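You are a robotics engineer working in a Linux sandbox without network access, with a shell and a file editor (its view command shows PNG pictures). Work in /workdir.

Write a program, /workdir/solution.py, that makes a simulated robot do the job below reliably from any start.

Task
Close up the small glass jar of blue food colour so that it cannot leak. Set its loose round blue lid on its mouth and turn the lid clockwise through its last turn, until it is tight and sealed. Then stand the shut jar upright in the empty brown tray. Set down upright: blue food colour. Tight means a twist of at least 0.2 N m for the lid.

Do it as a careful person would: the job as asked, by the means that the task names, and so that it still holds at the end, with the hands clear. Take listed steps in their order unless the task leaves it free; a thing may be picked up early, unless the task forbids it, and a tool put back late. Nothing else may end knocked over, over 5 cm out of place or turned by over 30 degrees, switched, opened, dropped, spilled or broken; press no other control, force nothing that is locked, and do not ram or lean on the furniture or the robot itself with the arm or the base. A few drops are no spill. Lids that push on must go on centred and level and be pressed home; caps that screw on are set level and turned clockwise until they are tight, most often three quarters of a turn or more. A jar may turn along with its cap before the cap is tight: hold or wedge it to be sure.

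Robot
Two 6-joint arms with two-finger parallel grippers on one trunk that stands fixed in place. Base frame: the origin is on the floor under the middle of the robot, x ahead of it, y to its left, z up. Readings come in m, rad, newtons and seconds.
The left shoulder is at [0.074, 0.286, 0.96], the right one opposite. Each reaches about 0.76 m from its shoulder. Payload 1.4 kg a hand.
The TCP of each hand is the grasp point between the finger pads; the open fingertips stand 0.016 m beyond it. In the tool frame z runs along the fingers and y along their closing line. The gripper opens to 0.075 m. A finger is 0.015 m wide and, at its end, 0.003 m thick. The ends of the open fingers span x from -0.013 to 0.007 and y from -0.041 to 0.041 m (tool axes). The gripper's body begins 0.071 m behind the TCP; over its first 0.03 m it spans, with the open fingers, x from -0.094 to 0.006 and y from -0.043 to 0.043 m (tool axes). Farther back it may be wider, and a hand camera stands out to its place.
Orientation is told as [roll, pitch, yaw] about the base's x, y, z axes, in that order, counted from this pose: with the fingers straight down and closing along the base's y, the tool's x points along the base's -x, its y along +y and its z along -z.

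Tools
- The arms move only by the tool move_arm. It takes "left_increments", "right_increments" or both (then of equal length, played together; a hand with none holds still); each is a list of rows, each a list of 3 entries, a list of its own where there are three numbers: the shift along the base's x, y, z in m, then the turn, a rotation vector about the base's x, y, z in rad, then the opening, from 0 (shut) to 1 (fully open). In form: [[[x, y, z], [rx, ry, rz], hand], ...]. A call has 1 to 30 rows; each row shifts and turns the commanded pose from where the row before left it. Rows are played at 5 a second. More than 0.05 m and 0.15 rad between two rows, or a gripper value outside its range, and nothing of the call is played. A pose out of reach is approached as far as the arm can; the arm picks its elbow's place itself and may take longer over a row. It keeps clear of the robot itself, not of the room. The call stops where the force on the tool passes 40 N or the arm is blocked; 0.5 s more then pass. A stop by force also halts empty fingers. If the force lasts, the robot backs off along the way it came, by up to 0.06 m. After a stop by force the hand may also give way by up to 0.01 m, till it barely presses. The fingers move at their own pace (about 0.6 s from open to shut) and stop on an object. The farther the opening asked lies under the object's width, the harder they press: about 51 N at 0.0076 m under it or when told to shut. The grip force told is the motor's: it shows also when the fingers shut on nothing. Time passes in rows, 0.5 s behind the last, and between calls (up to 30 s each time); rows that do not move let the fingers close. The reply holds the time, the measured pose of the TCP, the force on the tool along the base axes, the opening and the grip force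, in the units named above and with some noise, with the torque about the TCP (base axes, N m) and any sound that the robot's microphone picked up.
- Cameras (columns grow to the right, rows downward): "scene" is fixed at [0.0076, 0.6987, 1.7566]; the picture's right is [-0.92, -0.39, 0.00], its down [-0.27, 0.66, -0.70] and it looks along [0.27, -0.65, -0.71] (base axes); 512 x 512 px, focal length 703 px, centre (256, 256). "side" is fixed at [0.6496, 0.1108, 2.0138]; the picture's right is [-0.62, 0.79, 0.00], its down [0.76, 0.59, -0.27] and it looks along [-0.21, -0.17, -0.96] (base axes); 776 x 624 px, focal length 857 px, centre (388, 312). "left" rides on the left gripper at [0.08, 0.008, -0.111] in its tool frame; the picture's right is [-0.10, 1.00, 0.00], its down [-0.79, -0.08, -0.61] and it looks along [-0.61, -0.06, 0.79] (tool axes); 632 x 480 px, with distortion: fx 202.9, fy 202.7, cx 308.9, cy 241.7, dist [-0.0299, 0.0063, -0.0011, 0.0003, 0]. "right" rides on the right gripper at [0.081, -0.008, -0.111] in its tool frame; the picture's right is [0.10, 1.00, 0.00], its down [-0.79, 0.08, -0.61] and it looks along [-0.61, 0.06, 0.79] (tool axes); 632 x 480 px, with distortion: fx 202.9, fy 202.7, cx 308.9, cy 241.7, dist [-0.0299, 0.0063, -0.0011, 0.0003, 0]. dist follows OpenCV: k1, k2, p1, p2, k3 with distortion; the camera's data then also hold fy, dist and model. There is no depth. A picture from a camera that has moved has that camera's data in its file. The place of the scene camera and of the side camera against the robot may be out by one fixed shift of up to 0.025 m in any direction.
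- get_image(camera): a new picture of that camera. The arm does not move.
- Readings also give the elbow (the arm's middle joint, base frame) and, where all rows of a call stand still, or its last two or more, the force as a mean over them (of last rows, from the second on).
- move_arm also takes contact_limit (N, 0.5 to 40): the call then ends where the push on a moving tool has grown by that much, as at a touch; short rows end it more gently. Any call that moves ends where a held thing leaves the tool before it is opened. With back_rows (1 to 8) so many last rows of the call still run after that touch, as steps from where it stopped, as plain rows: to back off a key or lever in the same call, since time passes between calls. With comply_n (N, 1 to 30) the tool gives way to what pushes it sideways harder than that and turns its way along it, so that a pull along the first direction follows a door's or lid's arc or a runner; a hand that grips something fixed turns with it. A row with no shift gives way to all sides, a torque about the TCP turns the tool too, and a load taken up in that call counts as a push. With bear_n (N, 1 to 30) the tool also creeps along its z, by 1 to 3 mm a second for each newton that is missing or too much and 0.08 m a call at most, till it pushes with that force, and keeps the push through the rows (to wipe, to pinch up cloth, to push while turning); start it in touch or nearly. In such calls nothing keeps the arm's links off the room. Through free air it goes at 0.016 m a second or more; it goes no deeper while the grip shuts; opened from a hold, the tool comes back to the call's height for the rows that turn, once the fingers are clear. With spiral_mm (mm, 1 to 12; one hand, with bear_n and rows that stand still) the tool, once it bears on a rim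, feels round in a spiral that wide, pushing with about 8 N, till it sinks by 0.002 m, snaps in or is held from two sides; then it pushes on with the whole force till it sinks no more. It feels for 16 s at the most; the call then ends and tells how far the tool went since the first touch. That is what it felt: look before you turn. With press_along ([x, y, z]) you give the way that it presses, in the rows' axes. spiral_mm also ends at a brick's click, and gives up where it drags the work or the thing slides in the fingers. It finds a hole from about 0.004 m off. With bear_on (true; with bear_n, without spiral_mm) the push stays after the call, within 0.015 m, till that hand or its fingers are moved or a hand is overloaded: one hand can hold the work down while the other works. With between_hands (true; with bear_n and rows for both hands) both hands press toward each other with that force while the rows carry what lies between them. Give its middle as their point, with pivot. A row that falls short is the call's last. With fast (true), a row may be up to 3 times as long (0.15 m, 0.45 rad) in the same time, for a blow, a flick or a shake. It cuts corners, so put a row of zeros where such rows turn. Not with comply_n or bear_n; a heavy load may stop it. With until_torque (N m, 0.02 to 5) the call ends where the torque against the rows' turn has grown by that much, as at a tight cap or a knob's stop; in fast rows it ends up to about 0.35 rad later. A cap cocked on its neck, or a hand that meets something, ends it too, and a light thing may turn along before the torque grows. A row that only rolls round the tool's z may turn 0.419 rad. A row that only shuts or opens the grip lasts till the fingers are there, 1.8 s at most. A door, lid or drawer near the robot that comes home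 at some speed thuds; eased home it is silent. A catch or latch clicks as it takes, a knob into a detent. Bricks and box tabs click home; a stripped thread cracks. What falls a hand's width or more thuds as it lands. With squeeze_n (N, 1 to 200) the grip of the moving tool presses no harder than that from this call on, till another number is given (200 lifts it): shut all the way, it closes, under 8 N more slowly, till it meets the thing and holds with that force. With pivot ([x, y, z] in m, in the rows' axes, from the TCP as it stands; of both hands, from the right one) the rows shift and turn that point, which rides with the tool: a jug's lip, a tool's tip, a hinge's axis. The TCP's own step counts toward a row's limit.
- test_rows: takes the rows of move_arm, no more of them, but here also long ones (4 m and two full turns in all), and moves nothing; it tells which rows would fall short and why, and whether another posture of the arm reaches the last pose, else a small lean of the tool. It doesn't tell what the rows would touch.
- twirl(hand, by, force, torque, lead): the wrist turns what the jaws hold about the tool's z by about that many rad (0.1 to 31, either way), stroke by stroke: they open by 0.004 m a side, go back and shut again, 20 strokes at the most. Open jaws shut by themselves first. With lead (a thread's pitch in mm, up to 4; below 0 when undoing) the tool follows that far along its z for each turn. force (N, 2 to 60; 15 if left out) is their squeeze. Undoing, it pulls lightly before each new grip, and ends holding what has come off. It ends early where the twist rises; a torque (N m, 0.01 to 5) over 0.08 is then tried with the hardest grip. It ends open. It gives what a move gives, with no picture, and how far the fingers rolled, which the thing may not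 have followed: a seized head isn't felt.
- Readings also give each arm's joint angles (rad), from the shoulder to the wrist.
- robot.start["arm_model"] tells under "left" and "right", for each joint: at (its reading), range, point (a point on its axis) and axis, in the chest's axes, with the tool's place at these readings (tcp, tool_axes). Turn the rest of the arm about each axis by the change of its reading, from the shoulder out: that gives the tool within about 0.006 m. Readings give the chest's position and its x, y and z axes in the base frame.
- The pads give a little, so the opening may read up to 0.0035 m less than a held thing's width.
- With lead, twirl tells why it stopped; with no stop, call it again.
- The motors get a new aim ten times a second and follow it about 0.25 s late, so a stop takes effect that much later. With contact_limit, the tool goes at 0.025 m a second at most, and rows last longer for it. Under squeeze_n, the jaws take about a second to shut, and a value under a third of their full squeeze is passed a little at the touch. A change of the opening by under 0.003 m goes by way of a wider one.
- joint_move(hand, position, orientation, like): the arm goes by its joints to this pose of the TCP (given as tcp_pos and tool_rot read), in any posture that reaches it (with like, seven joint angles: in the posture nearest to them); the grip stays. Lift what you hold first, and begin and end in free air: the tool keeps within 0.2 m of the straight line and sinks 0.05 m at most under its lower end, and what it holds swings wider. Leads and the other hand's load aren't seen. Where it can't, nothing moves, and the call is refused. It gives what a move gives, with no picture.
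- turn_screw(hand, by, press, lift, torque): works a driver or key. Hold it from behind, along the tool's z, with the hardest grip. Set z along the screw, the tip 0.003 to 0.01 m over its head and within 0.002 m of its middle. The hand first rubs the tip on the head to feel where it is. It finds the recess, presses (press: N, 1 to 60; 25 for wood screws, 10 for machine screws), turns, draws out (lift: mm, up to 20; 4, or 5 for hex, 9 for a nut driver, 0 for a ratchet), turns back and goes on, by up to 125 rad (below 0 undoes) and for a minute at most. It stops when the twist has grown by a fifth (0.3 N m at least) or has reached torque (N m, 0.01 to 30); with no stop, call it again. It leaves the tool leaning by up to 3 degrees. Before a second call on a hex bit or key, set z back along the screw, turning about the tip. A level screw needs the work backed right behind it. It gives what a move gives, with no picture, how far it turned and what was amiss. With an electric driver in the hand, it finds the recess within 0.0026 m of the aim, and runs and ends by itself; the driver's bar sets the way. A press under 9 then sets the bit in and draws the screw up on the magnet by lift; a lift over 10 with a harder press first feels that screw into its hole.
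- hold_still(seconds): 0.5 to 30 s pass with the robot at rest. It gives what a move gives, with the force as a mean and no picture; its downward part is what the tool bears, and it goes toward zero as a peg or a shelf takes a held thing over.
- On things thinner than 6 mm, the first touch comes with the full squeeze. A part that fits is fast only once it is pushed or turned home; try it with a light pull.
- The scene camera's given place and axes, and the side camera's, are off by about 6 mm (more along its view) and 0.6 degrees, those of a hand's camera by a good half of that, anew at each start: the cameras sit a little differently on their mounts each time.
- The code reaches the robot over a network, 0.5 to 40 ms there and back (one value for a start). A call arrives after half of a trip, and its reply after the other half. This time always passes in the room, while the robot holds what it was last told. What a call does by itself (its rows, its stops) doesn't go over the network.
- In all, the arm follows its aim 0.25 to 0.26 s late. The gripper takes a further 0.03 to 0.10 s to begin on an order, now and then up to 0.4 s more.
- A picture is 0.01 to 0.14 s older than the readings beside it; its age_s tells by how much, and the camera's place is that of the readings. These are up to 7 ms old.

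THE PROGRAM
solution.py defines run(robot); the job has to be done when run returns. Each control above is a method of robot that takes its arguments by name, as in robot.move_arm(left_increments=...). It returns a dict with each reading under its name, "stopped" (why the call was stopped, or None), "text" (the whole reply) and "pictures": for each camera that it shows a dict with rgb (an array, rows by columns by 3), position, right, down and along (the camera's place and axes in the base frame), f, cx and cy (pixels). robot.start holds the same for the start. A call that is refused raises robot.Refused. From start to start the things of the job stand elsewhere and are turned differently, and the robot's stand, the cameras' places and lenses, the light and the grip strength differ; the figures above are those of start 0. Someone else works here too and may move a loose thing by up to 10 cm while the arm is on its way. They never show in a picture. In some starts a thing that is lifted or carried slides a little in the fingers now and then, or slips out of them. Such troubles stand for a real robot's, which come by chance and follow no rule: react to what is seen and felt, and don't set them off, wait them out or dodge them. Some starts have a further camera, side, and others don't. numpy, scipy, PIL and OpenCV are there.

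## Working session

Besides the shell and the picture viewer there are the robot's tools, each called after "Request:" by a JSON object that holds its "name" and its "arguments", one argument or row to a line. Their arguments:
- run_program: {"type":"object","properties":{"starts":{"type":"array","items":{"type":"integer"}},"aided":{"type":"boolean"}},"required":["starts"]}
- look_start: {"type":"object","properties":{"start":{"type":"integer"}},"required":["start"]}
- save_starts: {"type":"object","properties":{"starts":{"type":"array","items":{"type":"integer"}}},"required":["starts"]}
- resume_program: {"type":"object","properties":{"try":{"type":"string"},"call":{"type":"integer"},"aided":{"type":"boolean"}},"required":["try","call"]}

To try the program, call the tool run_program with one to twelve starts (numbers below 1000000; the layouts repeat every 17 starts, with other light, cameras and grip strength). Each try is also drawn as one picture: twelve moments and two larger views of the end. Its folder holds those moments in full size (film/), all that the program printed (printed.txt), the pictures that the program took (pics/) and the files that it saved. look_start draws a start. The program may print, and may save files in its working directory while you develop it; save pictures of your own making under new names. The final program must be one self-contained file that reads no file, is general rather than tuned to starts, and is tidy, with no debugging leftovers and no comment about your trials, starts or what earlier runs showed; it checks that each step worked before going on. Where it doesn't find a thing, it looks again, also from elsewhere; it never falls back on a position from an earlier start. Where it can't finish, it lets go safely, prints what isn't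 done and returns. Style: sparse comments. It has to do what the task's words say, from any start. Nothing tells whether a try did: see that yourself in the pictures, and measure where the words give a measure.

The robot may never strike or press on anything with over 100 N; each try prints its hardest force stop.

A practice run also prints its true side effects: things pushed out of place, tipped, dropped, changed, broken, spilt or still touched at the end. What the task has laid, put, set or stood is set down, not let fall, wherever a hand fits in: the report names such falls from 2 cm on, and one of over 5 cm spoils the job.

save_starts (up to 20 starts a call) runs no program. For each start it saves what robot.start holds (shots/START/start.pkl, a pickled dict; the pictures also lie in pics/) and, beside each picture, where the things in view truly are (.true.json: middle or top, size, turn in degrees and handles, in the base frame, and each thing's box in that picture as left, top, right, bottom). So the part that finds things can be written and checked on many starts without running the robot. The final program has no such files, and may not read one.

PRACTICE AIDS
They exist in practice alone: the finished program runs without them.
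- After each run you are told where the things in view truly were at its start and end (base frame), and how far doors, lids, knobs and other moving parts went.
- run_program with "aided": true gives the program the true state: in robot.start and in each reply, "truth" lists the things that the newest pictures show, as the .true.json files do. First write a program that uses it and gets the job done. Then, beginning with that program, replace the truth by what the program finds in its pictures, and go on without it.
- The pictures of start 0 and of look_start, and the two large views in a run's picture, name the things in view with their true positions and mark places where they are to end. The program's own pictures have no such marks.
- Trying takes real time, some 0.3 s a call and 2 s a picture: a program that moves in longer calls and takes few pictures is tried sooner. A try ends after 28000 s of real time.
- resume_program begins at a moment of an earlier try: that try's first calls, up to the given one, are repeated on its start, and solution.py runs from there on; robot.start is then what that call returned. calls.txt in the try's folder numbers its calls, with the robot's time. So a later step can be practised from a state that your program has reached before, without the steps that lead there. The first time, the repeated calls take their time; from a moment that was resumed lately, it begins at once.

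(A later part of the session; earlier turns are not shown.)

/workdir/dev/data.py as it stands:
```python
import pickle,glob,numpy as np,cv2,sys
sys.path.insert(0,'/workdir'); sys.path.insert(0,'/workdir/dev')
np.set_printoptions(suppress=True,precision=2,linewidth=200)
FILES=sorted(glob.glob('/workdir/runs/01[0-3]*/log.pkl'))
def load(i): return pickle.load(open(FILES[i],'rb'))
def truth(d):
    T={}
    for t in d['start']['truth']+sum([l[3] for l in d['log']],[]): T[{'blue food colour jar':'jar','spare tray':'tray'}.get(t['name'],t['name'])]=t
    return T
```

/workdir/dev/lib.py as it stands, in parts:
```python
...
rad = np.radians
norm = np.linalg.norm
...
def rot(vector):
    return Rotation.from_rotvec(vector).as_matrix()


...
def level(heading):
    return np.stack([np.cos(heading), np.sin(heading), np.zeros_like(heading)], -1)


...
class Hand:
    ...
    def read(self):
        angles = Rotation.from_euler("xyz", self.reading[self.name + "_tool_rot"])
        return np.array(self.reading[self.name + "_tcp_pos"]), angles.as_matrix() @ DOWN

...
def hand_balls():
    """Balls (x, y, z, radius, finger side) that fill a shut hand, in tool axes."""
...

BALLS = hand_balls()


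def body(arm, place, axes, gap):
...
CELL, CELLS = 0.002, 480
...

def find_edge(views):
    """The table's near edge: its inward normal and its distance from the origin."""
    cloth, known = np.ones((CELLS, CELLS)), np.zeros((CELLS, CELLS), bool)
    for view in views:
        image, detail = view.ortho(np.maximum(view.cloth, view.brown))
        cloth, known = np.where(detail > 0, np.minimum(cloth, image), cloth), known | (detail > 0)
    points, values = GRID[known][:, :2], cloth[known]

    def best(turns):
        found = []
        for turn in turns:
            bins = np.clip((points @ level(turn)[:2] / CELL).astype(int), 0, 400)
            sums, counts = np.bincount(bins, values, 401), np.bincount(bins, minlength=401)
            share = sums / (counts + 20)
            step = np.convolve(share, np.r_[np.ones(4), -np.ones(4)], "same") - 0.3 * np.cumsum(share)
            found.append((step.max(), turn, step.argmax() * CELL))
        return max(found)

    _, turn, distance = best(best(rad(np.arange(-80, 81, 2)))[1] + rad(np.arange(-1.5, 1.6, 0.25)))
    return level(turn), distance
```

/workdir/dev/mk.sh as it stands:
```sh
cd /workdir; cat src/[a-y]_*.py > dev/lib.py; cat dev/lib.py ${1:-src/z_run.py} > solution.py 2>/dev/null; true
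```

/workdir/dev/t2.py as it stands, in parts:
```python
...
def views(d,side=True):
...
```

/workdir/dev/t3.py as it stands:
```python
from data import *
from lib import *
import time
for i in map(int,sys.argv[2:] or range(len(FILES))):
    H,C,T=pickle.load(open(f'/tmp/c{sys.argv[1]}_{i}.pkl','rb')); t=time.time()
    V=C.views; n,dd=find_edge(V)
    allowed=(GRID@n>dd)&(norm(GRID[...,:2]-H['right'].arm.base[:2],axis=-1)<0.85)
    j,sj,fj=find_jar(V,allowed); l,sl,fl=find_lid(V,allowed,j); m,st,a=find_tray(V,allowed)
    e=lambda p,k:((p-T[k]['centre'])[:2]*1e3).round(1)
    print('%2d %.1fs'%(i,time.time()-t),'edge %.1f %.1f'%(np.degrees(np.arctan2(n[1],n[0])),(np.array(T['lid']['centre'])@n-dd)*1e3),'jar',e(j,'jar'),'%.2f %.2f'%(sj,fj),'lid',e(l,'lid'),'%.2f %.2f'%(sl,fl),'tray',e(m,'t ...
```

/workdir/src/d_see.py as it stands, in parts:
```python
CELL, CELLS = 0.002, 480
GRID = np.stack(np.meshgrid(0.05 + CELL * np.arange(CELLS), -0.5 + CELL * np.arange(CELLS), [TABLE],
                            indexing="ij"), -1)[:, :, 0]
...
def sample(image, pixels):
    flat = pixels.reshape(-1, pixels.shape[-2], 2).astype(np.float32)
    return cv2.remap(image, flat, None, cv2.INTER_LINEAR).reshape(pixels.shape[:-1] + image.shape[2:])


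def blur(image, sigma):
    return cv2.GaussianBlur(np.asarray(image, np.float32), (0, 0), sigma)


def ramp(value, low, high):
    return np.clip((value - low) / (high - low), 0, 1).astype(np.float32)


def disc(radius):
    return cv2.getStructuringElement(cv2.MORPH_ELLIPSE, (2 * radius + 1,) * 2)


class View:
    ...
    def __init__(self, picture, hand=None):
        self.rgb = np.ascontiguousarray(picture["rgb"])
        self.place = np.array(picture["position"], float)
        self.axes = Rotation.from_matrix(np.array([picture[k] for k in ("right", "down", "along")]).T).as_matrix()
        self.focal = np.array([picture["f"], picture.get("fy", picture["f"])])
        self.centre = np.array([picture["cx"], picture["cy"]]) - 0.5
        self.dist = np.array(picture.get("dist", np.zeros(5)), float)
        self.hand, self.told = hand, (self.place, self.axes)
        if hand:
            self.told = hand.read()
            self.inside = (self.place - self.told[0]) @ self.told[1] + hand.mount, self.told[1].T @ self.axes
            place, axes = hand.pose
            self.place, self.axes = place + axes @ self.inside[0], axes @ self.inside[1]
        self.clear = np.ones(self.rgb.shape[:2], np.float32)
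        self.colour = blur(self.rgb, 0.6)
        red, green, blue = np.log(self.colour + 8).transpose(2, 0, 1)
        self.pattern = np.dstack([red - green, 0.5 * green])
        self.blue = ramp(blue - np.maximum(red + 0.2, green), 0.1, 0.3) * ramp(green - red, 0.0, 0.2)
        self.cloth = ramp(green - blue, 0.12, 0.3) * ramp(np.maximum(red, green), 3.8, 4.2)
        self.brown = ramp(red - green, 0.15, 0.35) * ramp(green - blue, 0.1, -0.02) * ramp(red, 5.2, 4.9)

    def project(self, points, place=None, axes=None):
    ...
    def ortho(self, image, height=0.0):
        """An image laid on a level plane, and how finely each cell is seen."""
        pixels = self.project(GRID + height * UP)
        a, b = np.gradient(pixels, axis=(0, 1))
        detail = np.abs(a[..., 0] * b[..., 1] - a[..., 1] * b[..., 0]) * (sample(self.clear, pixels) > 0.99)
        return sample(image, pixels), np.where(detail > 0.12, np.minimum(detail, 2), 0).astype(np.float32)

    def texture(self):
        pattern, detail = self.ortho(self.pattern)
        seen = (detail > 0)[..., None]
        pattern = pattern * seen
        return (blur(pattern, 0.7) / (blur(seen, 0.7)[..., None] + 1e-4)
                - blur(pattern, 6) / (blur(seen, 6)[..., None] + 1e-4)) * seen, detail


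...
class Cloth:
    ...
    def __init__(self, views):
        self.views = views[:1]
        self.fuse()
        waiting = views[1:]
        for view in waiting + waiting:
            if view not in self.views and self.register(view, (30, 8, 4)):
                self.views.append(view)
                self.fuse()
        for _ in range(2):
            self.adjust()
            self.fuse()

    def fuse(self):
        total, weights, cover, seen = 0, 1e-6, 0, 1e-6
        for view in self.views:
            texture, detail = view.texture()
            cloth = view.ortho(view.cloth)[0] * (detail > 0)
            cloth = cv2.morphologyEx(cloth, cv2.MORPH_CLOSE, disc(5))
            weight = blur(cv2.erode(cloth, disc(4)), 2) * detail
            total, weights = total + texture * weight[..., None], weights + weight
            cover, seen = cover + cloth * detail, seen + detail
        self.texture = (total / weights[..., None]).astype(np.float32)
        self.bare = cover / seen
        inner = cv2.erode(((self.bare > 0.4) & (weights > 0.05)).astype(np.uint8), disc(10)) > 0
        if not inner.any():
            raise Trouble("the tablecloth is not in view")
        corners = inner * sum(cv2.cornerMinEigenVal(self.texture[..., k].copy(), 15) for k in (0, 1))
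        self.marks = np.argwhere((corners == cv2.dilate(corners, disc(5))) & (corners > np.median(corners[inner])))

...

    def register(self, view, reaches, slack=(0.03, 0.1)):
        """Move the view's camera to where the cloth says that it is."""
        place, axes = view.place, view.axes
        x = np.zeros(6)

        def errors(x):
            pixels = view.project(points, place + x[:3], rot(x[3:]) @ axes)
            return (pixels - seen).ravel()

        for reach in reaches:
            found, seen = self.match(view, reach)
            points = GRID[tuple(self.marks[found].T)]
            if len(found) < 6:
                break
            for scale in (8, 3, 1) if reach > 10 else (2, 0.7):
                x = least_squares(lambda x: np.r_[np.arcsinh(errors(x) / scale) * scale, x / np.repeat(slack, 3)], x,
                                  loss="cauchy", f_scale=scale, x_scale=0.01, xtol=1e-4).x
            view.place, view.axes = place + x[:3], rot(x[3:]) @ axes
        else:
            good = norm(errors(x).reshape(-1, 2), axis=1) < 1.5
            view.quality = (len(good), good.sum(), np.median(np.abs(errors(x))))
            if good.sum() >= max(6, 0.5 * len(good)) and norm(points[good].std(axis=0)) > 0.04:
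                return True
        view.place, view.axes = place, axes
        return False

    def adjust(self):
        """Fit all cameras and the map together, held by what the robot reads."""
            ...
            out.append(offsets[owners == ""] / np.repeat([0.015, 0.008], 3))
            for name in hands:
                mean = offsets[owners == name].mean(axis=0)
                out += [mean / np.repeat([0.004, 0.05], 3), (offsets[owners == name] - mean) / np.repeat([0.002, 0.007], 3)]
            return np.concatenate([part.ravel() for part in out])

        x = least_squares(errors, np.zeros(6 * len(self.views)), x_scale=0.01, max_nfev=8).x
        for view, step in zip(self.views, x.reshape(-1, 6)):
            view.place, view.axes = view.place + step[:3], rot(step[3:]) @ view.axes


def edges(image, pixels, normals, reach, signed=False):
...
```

View /workdir/v/s.png

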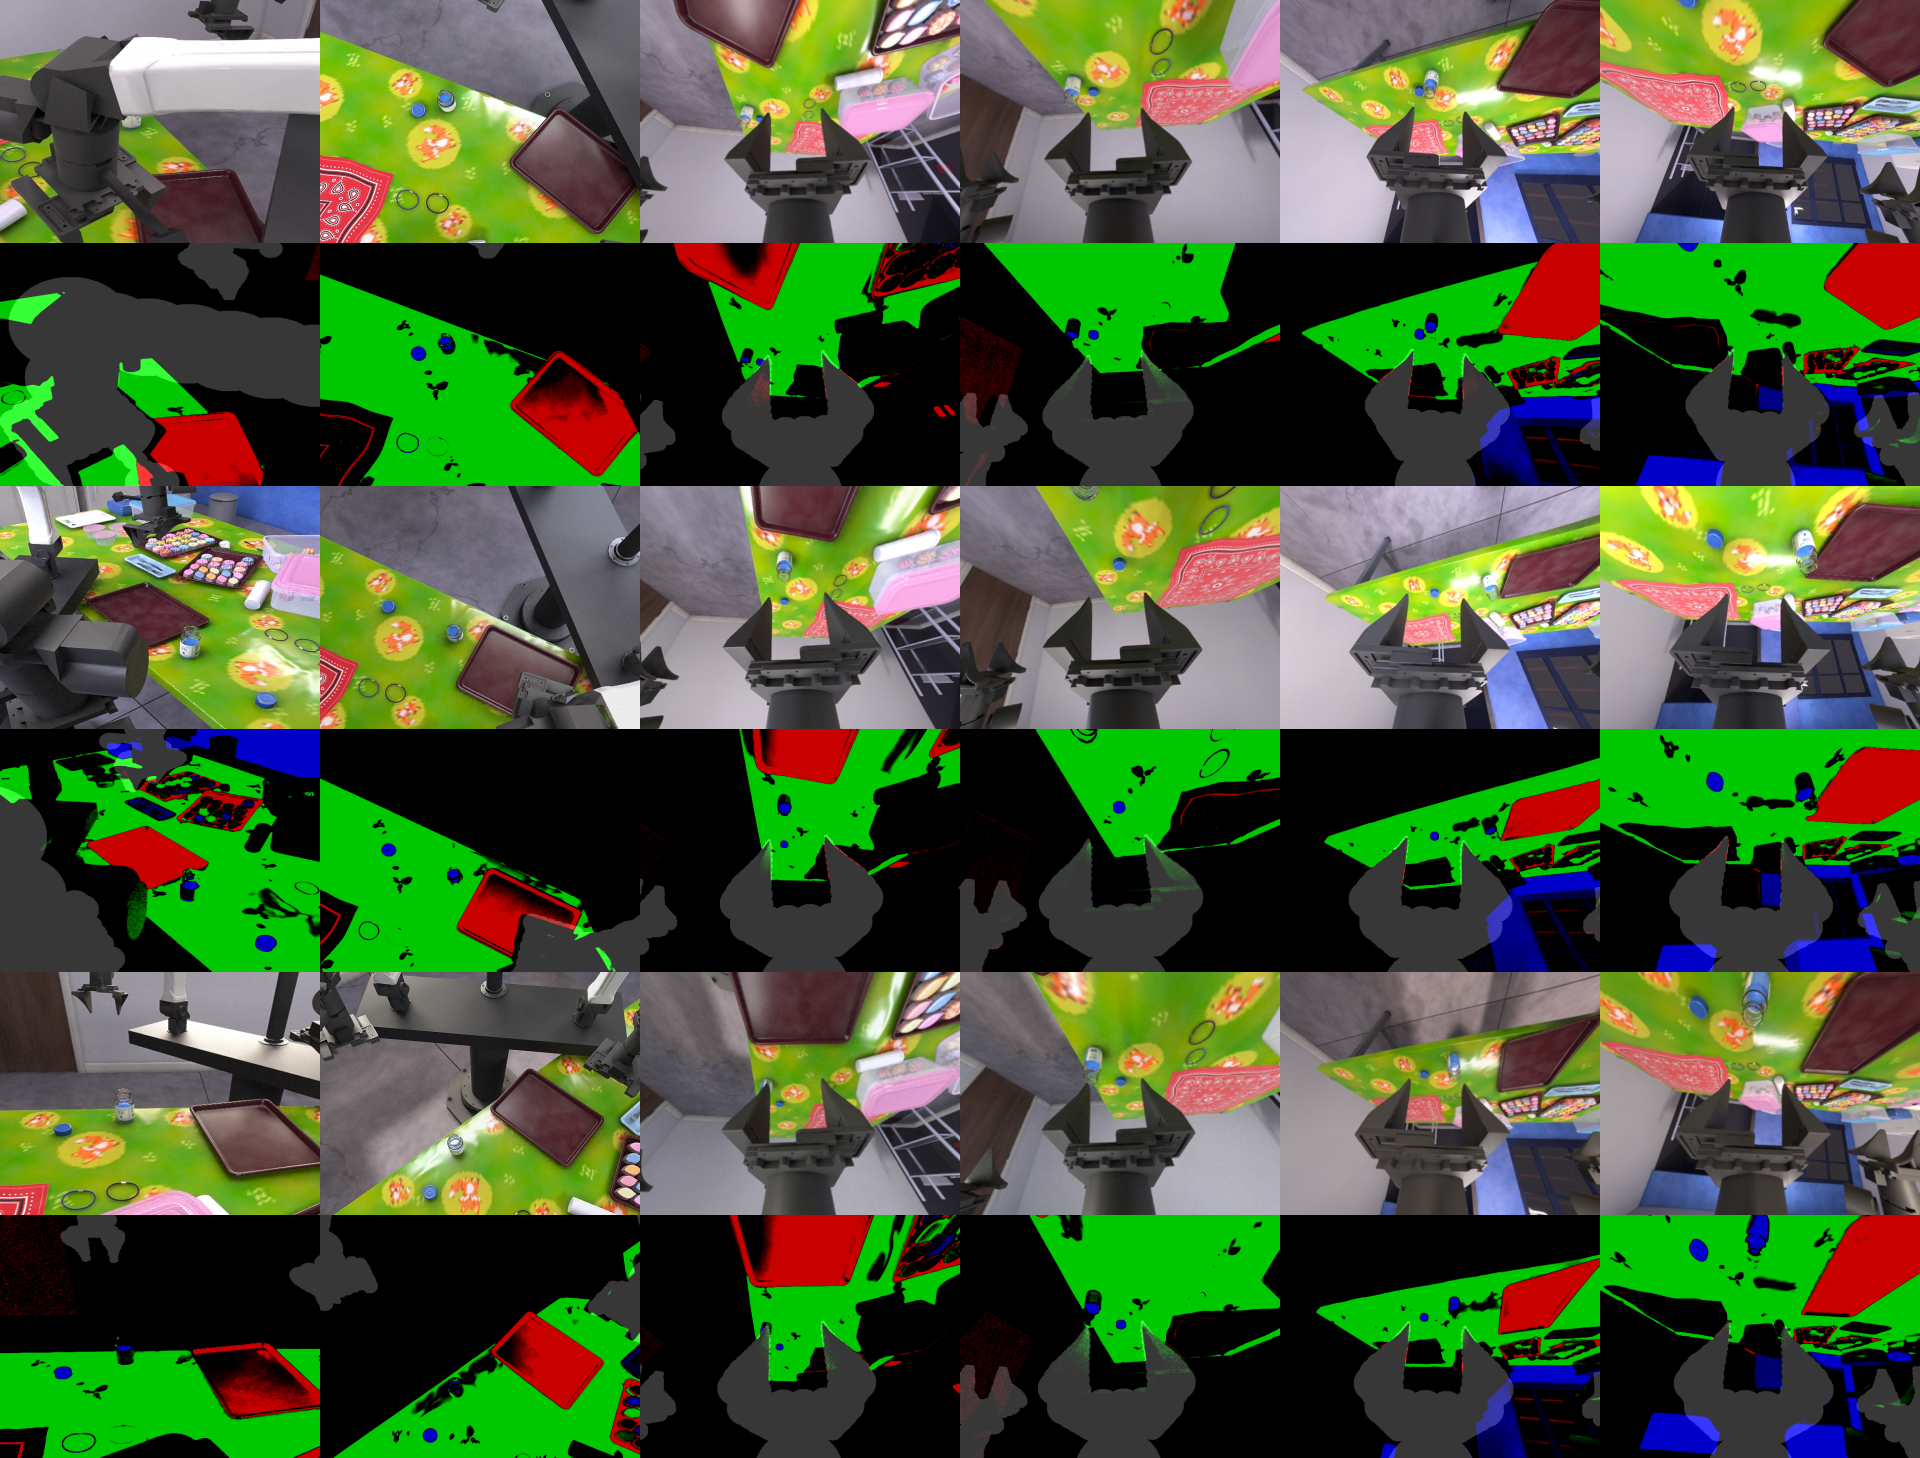

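```bash
cd /workdir; python3 - <<'E'
s=open('src/d_see.py').read()
old=s[s.index('        self.views = views[:1]'):s.index('    def fuse(self)')]
new='''        self.views = [max(views, key=lambda view: view.coverage() * (0.25 if view.hand else 1))]
        self.fuse()
        for view in views + views:
            if view not in self.views and self.search(view):
                self.views.append(view)
                self.fuse()
                if self.views[0].hand:
                    self.adjust()
        for _ in range(2):
            self.adjust()

'''
s=s.replace(old,new)
s=s.replace('''            view.place, view.axes = view.place + step[:3], rot(step[3:]) @ view.axes
''','''            view.place, view.axes = view.place + step[:3], rot(step[3:]) @ view.axes
        self.fuse()
''')
s=s.replace('''    def texture(self):''','''    def coverage(self):
        cloth, detail = self.ortho(self.cloth)
        return np.sum(cloth * np.minimum(detail, 0.6))

    def texture(self):''')
s=s.replace('''        self.brown = ''','''        self.patches = np.dstack([self.cloth, 2 * self.cloth * ramp(red - green, -0.25, -0.05)])
        self.brown = ''')
s=s.replace('''        total, weights, cover, seen = 0, 1e-6, 0, 1e-6
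''','''        total, weights, cover, seen = 0, 1e-6, 0, 1e-6
''').replace('''            cloth = view.ortho(view.cloth)[0] * (detail > 0)
            cloth = cv2.morphologyEx(cloth, cv2.MORPH_CLOSE, disc(5))
''','''            patches = view.ortho(view.patches)[0]
            cloth = cv2.morphologyEx(patches[..., 0] * (detail > 0), cv2.MORPH_CLOSE, disc(5))
''').replace('''cover + cloth * detail, seen + detail''','''cover + np.dstack([cloth, patches[..., 1]]) * detail[..., None], seen + detail''').replace('''        self.bare = cover / seen
''','''        self.patches, self.known = blur(cover / seen[..., None], 3), cv2.erode(seen, disc(6)) > 0.1
        self.bare = cover[..., 0] / seen
''')
s=s.replace('''    def register(self''','''    def search(self, view):
        """Register a view whose direction may be several degrees out."""
        place, axes = view.place, view.axes
        near = self.known & (cv2.dilate(view.ortho(view.cloth)[1], disc(15)) > 0.2)
        points, wanted = GRID[::6, ::6][near[::6, ::6]], self.patches[::6, ::6][near[::6, ::6]]
        if len(points) < 50:
            return False
        image = np.dstack([view.patches, view.clear])
        pivot = view.told[0]

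        def agreement(turn):
            found = sample(image, view.project(points, pivot + rot(turn) @ (place - pivot), rot(turn) @ axes)[None])[0]
            a, b = found[found[:, 2] > 0.9, :2], wanted[found[:, 2] > 0.9]
            if len(a) < 30:
                return 0
            a, b = a - a.mean(axis=0), b - b.mean(axis=0)
            return np.sum(a * b) / (norm(a) * norm(b) + 10) - 2 * turn @ turn

        turn = np.zeros(3)
        for step, count in ((2.5, 3), (0.8, 2)) if view.hand else ((0.8, 3),):
            turn = max(turn + rad(step) * np.array(list(itertools.product(range(-count, count + 1), repeat=3))),
                       key=agreement)
        view.place, view.axes = pivot + rot(turn) @ (place - pivot), rot(turn) @ axes
        if self.register(view, (14, 6, 4), tolerance=3):
            return True
        view.place, view.axes = place, axes
        return False

    def register(self''').replace('slack=(0.03, 0.1)):','slack=(0.03, 0.1), tolerance=1.5):').replace('axis=1) < 1.5','axis=1) < tolerance')
open('src/d_see.py','w').write(s)
s=open('src/e_find.py').read()
s=s[:s.index('def find_edge')]+'''def find_edge(views):
    """The table's near edge: its inward normal and its distance from the origin."""
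    total, weight = 0, 1e-3
    for view in views:
        cloth, detail = view.ortho(np.maximum(view.cloth, view.brown))
        total, weight = total + cloth * detail, weight + detail
    known = weight > 0.1
    points, values = GRID[known][:, :2], (total / weight)[known] - 0.5

    def best(turns):
        found = []
        for turn in turns:
            bins = np.clip((points @ level(turn)[:2] / CELL + 0.5).astype(int), 0, 400)
            step = np.convolve(np.bincount(bins, values, 401), np.r_[np.ones(4), -np.ones(4)], "same")
            step -= 0.2 * np.cumsum(np.bincount(bins, values > 0, 401))
            found.append((step.max(), turn, (step.argmax() - 0.5) * CELL))
        return max(found)

    _, turn, distance = best(best(rad(np.arange(-80, 81, 2)))[1] + rad(np.arange(-1.5, 1.6, 0.25)))
    above = [view for view in views if view.place @ level(turn) > distance]
    return find_edge(above) if 0 < len(above) < len(views) else (level(turn), distance)


'''
open('src/e_find.py','w').write(s)
s=open('src/c_shape.py').read()
s=s.replace('''BALLS = hand_balls()
''','''BALLS = hand_balls()
PLATE = np.array([0.03, 0.0, 0.895]), np.array([0.125, 0.38, 0.03])
''')
open('src/c_shape.py','w').write(s)
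E
cat > dev/t4.py <<'E'
from data import *
from lib import *
ims=[]
for i in (0,1,9,14,18,22,15,21):
    H,C,T=pickle.load(open(f'/tmp/c1_{i}.pkl','rb')) ; d=load(i)
    for c in('scene','side'):
        v=[v for v in C.views if v.name==c]
        if not v: continue
        v=v[0]; im=np.clip(255*(v.rgb/255)**0.6,0,255).astype('u1')
        P=np.array(list(itertools.product((-1,1),repeat=3)))*PLATE[1]+PLATE[0]
        for a in range(8):
            for b in range(8):
                if bin(a^b).count('1')==1: cv2.polylines(im,[v.project(np.linspace(P[a],P[b],9)).astype('i4')],False,(255,0,0))
        if np.any((v.project(np.linspace(P[5],P[7],9))>0).all(1)&(v.project(np.linspace(P[5],P[7],9))<500).all(1)): ims.append(cv2.resize(im,(480,400),interpolation=cv2.INTER_AREA))
ims=ims[:8]
cv2.imwrite('/workdir/v/s.png',np.vstack([np.hstack(ims[:4]),np.hstack(ims[4:8])])[...,::-1])
E
sh dev/mk.sh; cd dev; export OMP_NUM_THREADS=1; (python3 t2.py 1 > /tmp/o1; python3 t3.py 1 > /tmp/p1) & (python3 t2.py 0 > /tmp/o0;  python3 t3.py 0 > /tmp/p0); wait; grep FAIL /tmp/o1 /tmp/o0; head -3 /tmp/o1; cat /tmp/p0; python3 t4.py
```

```text
/tmp/o1:14 6.8s 88 ['scene FAIL', ('si', 0, 0), ('ri', 16, 16), ('le', 23, 20), ('le', 36, 35), ('le', 36, 36), ('ri', 42, 40), ('ri', 44, 42)]
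/tmp/o1:18 7.2s 86 [('sc', 0, 0), ('si', 19, 16), ('ri', 17, 17), ('le', 18, 16), ('le', 19, 19), 'left FAIL', ('ri', 35, 33), ('ri', 40, 39)]
/tmp/o0:14 7.7s 97 ['scene FAIL', ('ri', 30, 30), ('le', 25, 24), ('le', 36, 36), ('le', 39, 39), ('ri', 0, 0), ('ri', 45, 41)]
/tmp/o0:18 6.0s 94 [('sc', 0, 0), ('ri', 16, 16), ('le', 21, 20), ('le', 22, 20), 'left FAIL', ('ri', 33, 33), ('ri', 41, 38)]
0 6.8s 94 [('sc', 21, 18), ('si', 0, 0), ('ri', 21, 21), ('le', 19, 18), ('le', 28, 28), ('le', 45, 43), ('ri', 53, 50), ('ri', 44, 41)]
1 6.4s 82 [('sc', 25, 25), ('si', 0, 0), ('ri', 18, 18), ('le', 25, 25), ('le', 29, 29), ('le', 25, 25), ('ri', 27, 27), ('ri', 42, 42)]
2 6.8s 85 [('sc', 27, 27), ('si', 0, 0), ('ri', 23, 23), ('le', 23, 23), ('le', 30, 30), ('le', 38, 37), ('ri', 39, 39), ('ri', 32, 28)]
 0 2.5s edge 59.5 138.4 jar [-0.3 -1. ] 0.77 0.85 lid [-0.2 -0.6] 0.73 0.97 tray [-1. -1.] 1.19 0
 1 2.4s edge 67.0 171.6 jar [3.2 1.3] 0.68 0.90 lid [ 1.8 -0.8] 0.79 0.96 tray [-1.  1.] 1.34 0
 2 2.3s edge 60.0 120.4 jar [-0.2 -0.6] 0.49 0.88 lid [1.8 0.8] 0.59 0.96 tray [-3.  0.] 1.19 0
 3 2.7s edge 59.2 141.0 jar [ 1.3 -0.7] 0.54 0.91 lid [ 0.9 -1.3] 0.76 0.93 tray [ 1. -1.] 1.03 0
 4 2.4s edge 66.8 173.3 jar [-0.2  1.2] 0.70 0.82 lid [ 1.2 -1.2] 0.76 0.96 tray [0. 0.] 1.30 0
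 5 2.4s edge 66.8 155.3 jar [-1.7  1.7] 0.77 0.81 lid [-2.  1.] 0.74 0.95 tray [-2. -1.] 1.19 0
 6 2.5s edge 60.2 144.5 jar [0.6 1.4] 0.78 0.79 lid [-1.1  1.4] 0.70 0.97 tray [-2.  2.] 1.22 0
 7 2.5s edge 60.2 117.6 jar [-1.7 -1.3] 0.66 0.77 lid [-1.  -0.8] 0.76 0.94 tray [-2. -2.] 1.19 0
 8 2.3s edge 66.8 155.3 jar [ 4.3 -0.3] 0.77 0.75 lid [ 4.  -1.3] 0.71 1.00 tray [ 1. -1.] 1.25 0
 9 2.3s edge 63.0 134.0 jar [ 1.5 -3.8] 0.75 0.90 lid [-0.6 -4.5] 0.78 0.94 tray [ 2. -2.] 1.01 -1
10 2.3s edge 59.8 149.3 jar [3.5 4. ] 0.60 0.80 lid [2.6 2.1] 0.78 0.98 tray [-3.  1.] 1.30 1
11 2.2s edge 63.5 160.1 jar [ 2.3 -2.4] 0.60 0.83 lid [ 2.  -1.2] 0.72 0.87 tray [ 2. -3.] 1.19 0
12 2.3s edge 60.2 144.5 jar [ 0.4 -0.5] 0.73 0.86 lid [-0.9 -0.6] 0.75 1.00 tray [ 0. -1.] 0.65 -1
13 2.2s edge 60.2 117.6 jar [ 0.1 -0.2] 0.56 0.91 lid [2.  0.3] 0.71 0.97 tray [-1.  0.] 1.18 0
14 2.1s edge 59.2 141.0 jar [-0.9 -1.1] 0.73 0.85 lid [-1.1 -1.4] 0.71 0.92 tray [-1. -1.] 1.22 0
15 2.4s edge 66.8 174.2 jar [-0.   0.1] 0.74 0.73 lid [ 1.4 -2. ] 0.78 0.94 tray [0. 0.] 1.27 0
16 2.4s edge 64.5 180.6 jar [0.2 3.4] 0.65 0.62 lid [-1.   2.1] 0.72 0.94 tray [-2.  1.] 1.25 1
17 2.3s edge 59.5 151.7 jar [0.7 0.3] 0.63 0.84 lid [-0.8  0.1] 0.67 0.96 tray [0. 1.] 1.11 0
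18 2.0s edge 68.2 138.4 jar [-1.3 -5.6] 0.63 0.83 lid [-2.6 -7.1] 0.71 1.00 tray [ 1. -2.] 1.07 -1
19 2.2s edge 64.0 122.4 jar [5.1 3.2] 0.68 0.92 lid [6.6 2.4] 0.75 0.99 tray [ 0. -1.] 1.12 1
20 2.2s edge 60.2 130.6 jar [ 4.8 -0.5] 0.70 0.94 lid [ 3.6 -0.4] 0.68 0.82 tray [0. 0.] 1.30 0
21 2.2s edge 59.0 156.4 jar [-0.4 -3.1] 0.63 0.76 lid [-2.9 -5.4] 0.79 0.94 tray [14. -7.] 0.76 -1
22 2.2s edge 63.5 128.2 jar [3.4 3.4] 0.70 0.88 lid [1.9 3.1] 0.77 0.97 tray [0. 2.] 1.20 0
```

View /workdir/v/s.png

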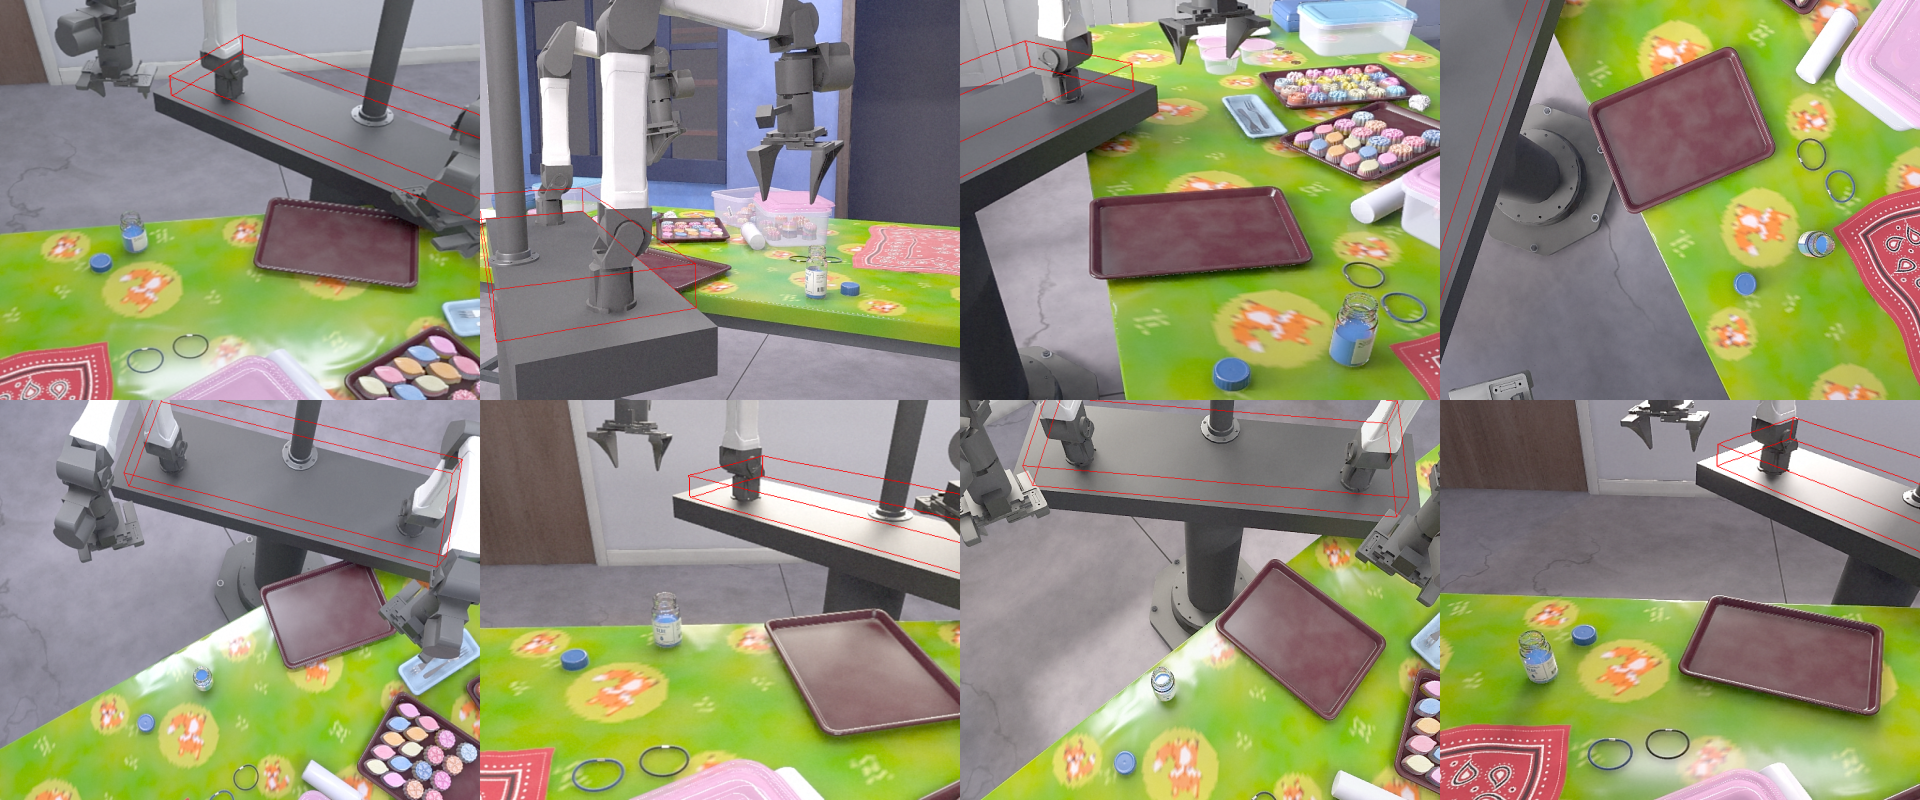

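```bash
cd /workdir; python3 - <<'E'
s=open('src/e_find.py').read()
old=s[s.index('            bins = np.clip((points'):s.index('        return max(found)\n\n    _, turn')]
new='''            bins = (points @ level(turn)[:2] / CELL + CELLS + 0.5).astype(int)
            step = np.convolve(np.bincount(bins, values), np.r_[np.ones(4), -np.ones(4)], "same")
            step -= 0.2 * np.cumsum(np.bincount(bins, values > 0))
            found.append((step.max(), turn, (step.argmax() - CELLS - 0.5) * CELL))
'''
s=s.replace(old,new); open('src/e_find.py','w').write(s)
E
sh dev/mk.sh; cd dev; cat > t5.py <<'E'
from data import *
from lib import *
# plate corners read off the sheet: (case, cam, scale, [(corner signs, u, v)])
obs=[(0,'scene',[((1,-1,1),153,94),((1,-1,-1),156,116)]),
     (18,'scene',[((1,-1,1),673-480,495-400),((1,-1,-1),675-480,515-400)]),
     (0,'side',[((1,-1,1),718-480,330),((1,-1,-1),717-480,375),((-1,-1,1),516-480,365)]),
     (1,'scene',[((1,1,1),1157-960,85),((1,1,-1),1155-960,111)]),
     (18,'side',[((1,-1,1),1020-960,492-400),((1,-1,-1),1027-960,505-400)])]
O=[]
for i,c,pts in obs:
    H,C,T=pickle.load(open(f'/tmp/c1_{i}.pkl','rb')); v=[v for v in C.views if v.name==c][0]; h,w=v.rgb.shape[:2]
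    O+=[(v,np.array(s),np.array([u*w/480,vv*h/400])) for s,u,vv in pts]
f=lambda x:np.concatenate([v.project(np.array([x[0],0,x[1]])+s*x[2:])-uv for v,s,uv in O])
r=least_squares(f,[0.03,0.86,0.125,0.38,0.03],loss='soft_l1'); print(r.x.round(3).tolist(),f(r.x))
E
python3 t5.py; export OMP_NUM_THREADS=1; python3 t3.py 0 | cut -c1-26 | paste - - - - & python3 t3.py 1 > /tmp/p1; wait; cat /tmp/p1
```

```text
[0.043, 0.823, 0.121, 0.427, 0.031] [  0.26   0.13  -0.06  -3.86   0.01   4.23  -0.52   6.14  -1.63  -4.29  -0.15  -0.84   0.11   0.76  -2.69   4.92   1.2    4.97 -12.9   -1.73  -7.37   6.47]
 0 2.2s edge 0.8 431.6 jar	 1 2.5s edge 45.0 115.3 ja	 2 2.4s edge 45.2 112.3 ja	 3 2.3s edge 0.0 432.0 jar
 4 2.3s edge 45.0 114.6 ja	 5 2.2s edge 45.0 115.3 ja	 6 2.6s edge 45.0 113.6 ja	 7 2.0s edge 0.0 471.0 jar
 8 2.4s edge 45.2 113.0 ja	 9 2.5s edge 44.7 117.7 ja	10 2.4s edge 45.8 111.2 ja	11 2.9s edge 45.0 113.1 ja
12 2.4s edge 44.7 115.8 ja	13 2.3s edge 45.0 112.9 ja	14 2.0s edge 1.2 426.0 jar	15 2.3s edge 45.0 115.3 ja
16 2.3s edge 45.2 113.0 ja	17 2.3s edge 44.7 115.8 ja	18 2.1s edge 44.0 122.7 ja	19 2.8s edge 45.5 108.0 ja
20 2.5s edge 45.0 110.9 ja	21 2.3s edge 44.0 120.1 ja	22 2.6s edge 45.0 113.1 ja	
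 0 3.3s edge 1.2 428.0 jar [-1.5 -0.5] 0.67 0.82 lid [-1.3 -0.3] 0.74 0.96 tray [-1.  1.] 1.05 0
 1 2.9s edge 45.0 115.3 jar [3.1 1.8] 0.67 0.91 lid [ 1.5 -0.1] 0.81 0.94 tray [-1.  1.] 1.35 0
 2 2.6s edge 45.0 112.9 jar [-0.5 -0.1] 0.53 0.81 lid [1.2 0.9] 0.64 0.92 tray [-3.  2.] 1.17 0
 3 2.6s edge 44.7 115.3 jar [ 1.4 -0.3] 0.58 0.88 lid [ 0.7 -0.7] 0.76 0.90 tray [ 1. -1.] 0.97 0
 4 2.8s edge 45.0 114.6 jar [-0.   0.4] 0.69 0.80 lid [ 0.9 -1.2] 0.78 0.97 tray [0. 0.] 1.28 0
 5 2.5s edge 45.0 115.3 jar [-0.6  1.3] 0.77 0.80 lid [-0.5  0.5] 0.77 0.93 tray [-2.  1.] 1.22 0
 6 2.5s edge 45.0 113.6 jar [0.7 1.4] 0.74 0.78 lid [-1.2  1.3] 0.74 0.91 tray [-2.  2.] 1.25 0
 7 2.5s edge 44.7 115.5 jar [-2.  -1.3] 0.66 0.76 lid [-1.4 -1.3] 0.78 0.87 tray [-2. -2.] 1.23 0
 8 2.6s edge 45.0 115.3 jar [ 3.9 -0.5] 0.76 0.80 lid [ 3.7 -1.9] 0.75 0.95 tray [ 1. -1.] 1.29 0
 9 3.4s edge 44.7 115.7 jar [ 2.5 -3.1] 0.73 0.82 lid [ 1.1 -3.9] 0.81 0.86 tray [ 2. -2.] 0.97 -1
10 2.8s edge 45.0 111.6 jar [4.3 2.8] 0.63 0.74 lid [2.7 1.2] 0.81 0.98 tray [-3.  1.] 1.31 1
11 2.6s edge 45.0 113.1 jar [ 2.2 -1.3] 0.62 0.85 lid [ 1.9 -1. ] 0.75 0.90 tray [ 2. -1.] 1.24 0
12 2.6s edge 44.7 115.8 jar [ 1.2 -0.4] 0.72 0.86 lid [-0.1 -0.9] 0.77 0.88 tray [2. 1.] 0.71 -2
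13 2.6s edge 45.0 112.9 jar [0.2 0.1] 0.56 0.85 lid [1.3 0.8] 0.74 0.95 tray [-1.  0.] 1.20 0
14 2.1s edge 0.2 435.2 jar [-0.1 -0.9] 0.71 0.83 lid [-0.2 -0.3] 0.74 0.88 tray [-1. -1.] 1.16 0
15 2.5s edge 45.0 115.3 jar [ 1.3 -0.6] 0.73 0.84 lid [ 2.5 -2. ] 0.79 0.94 tray [2. 0.] 1.19 0
16 2.5s edge 45.2 113.0 jar [0.9 2.9] 0.66 0.67 lid [-0.3  2. ] 0.76 0.94 tray [-2.  1.] 1.28 0
17 2.5s edge 44.7 115.8 jar [1.9 0.7] 0.60 0.84 lid [0.  0.3] 0.73 0.93 tray [0. 1.] 1.14 0
18 2.4s edge 44.5 118.0 jar [-0.5 -3.9] 0.54 0.83 lid [-1.  -4.5] 0.73 0.91 tray [ 1. -2.] 1.09 0
19 2.7s edge 45.0 109.1 jar [3.6 4.3] 0.67 0.93 lid [4.  4.1] 0.76 0.94 tray [0. 1.] 1.20 0
20 2.5s edge 45.0 110.9 jar [ 4.4 -0.6] 0.69 0.86 lid [ 3.8 -0.7] 0.72 0.83 tray [2. 2.] 1.33 0
21 2.4s edge 44.2 120.0 jar [ 0.5 -3.6] 0.65 0.74 lid [-1.7 -5.6] 0.82 0.92 tray [12. -7.] 0.79 -1
22 2.3s edge 45.0 113.1 jar [4.2 2. ] 0.69 0.85 lid [2. 2.] 0.79 0.93 tray [2. 2.] 1.23 0
```

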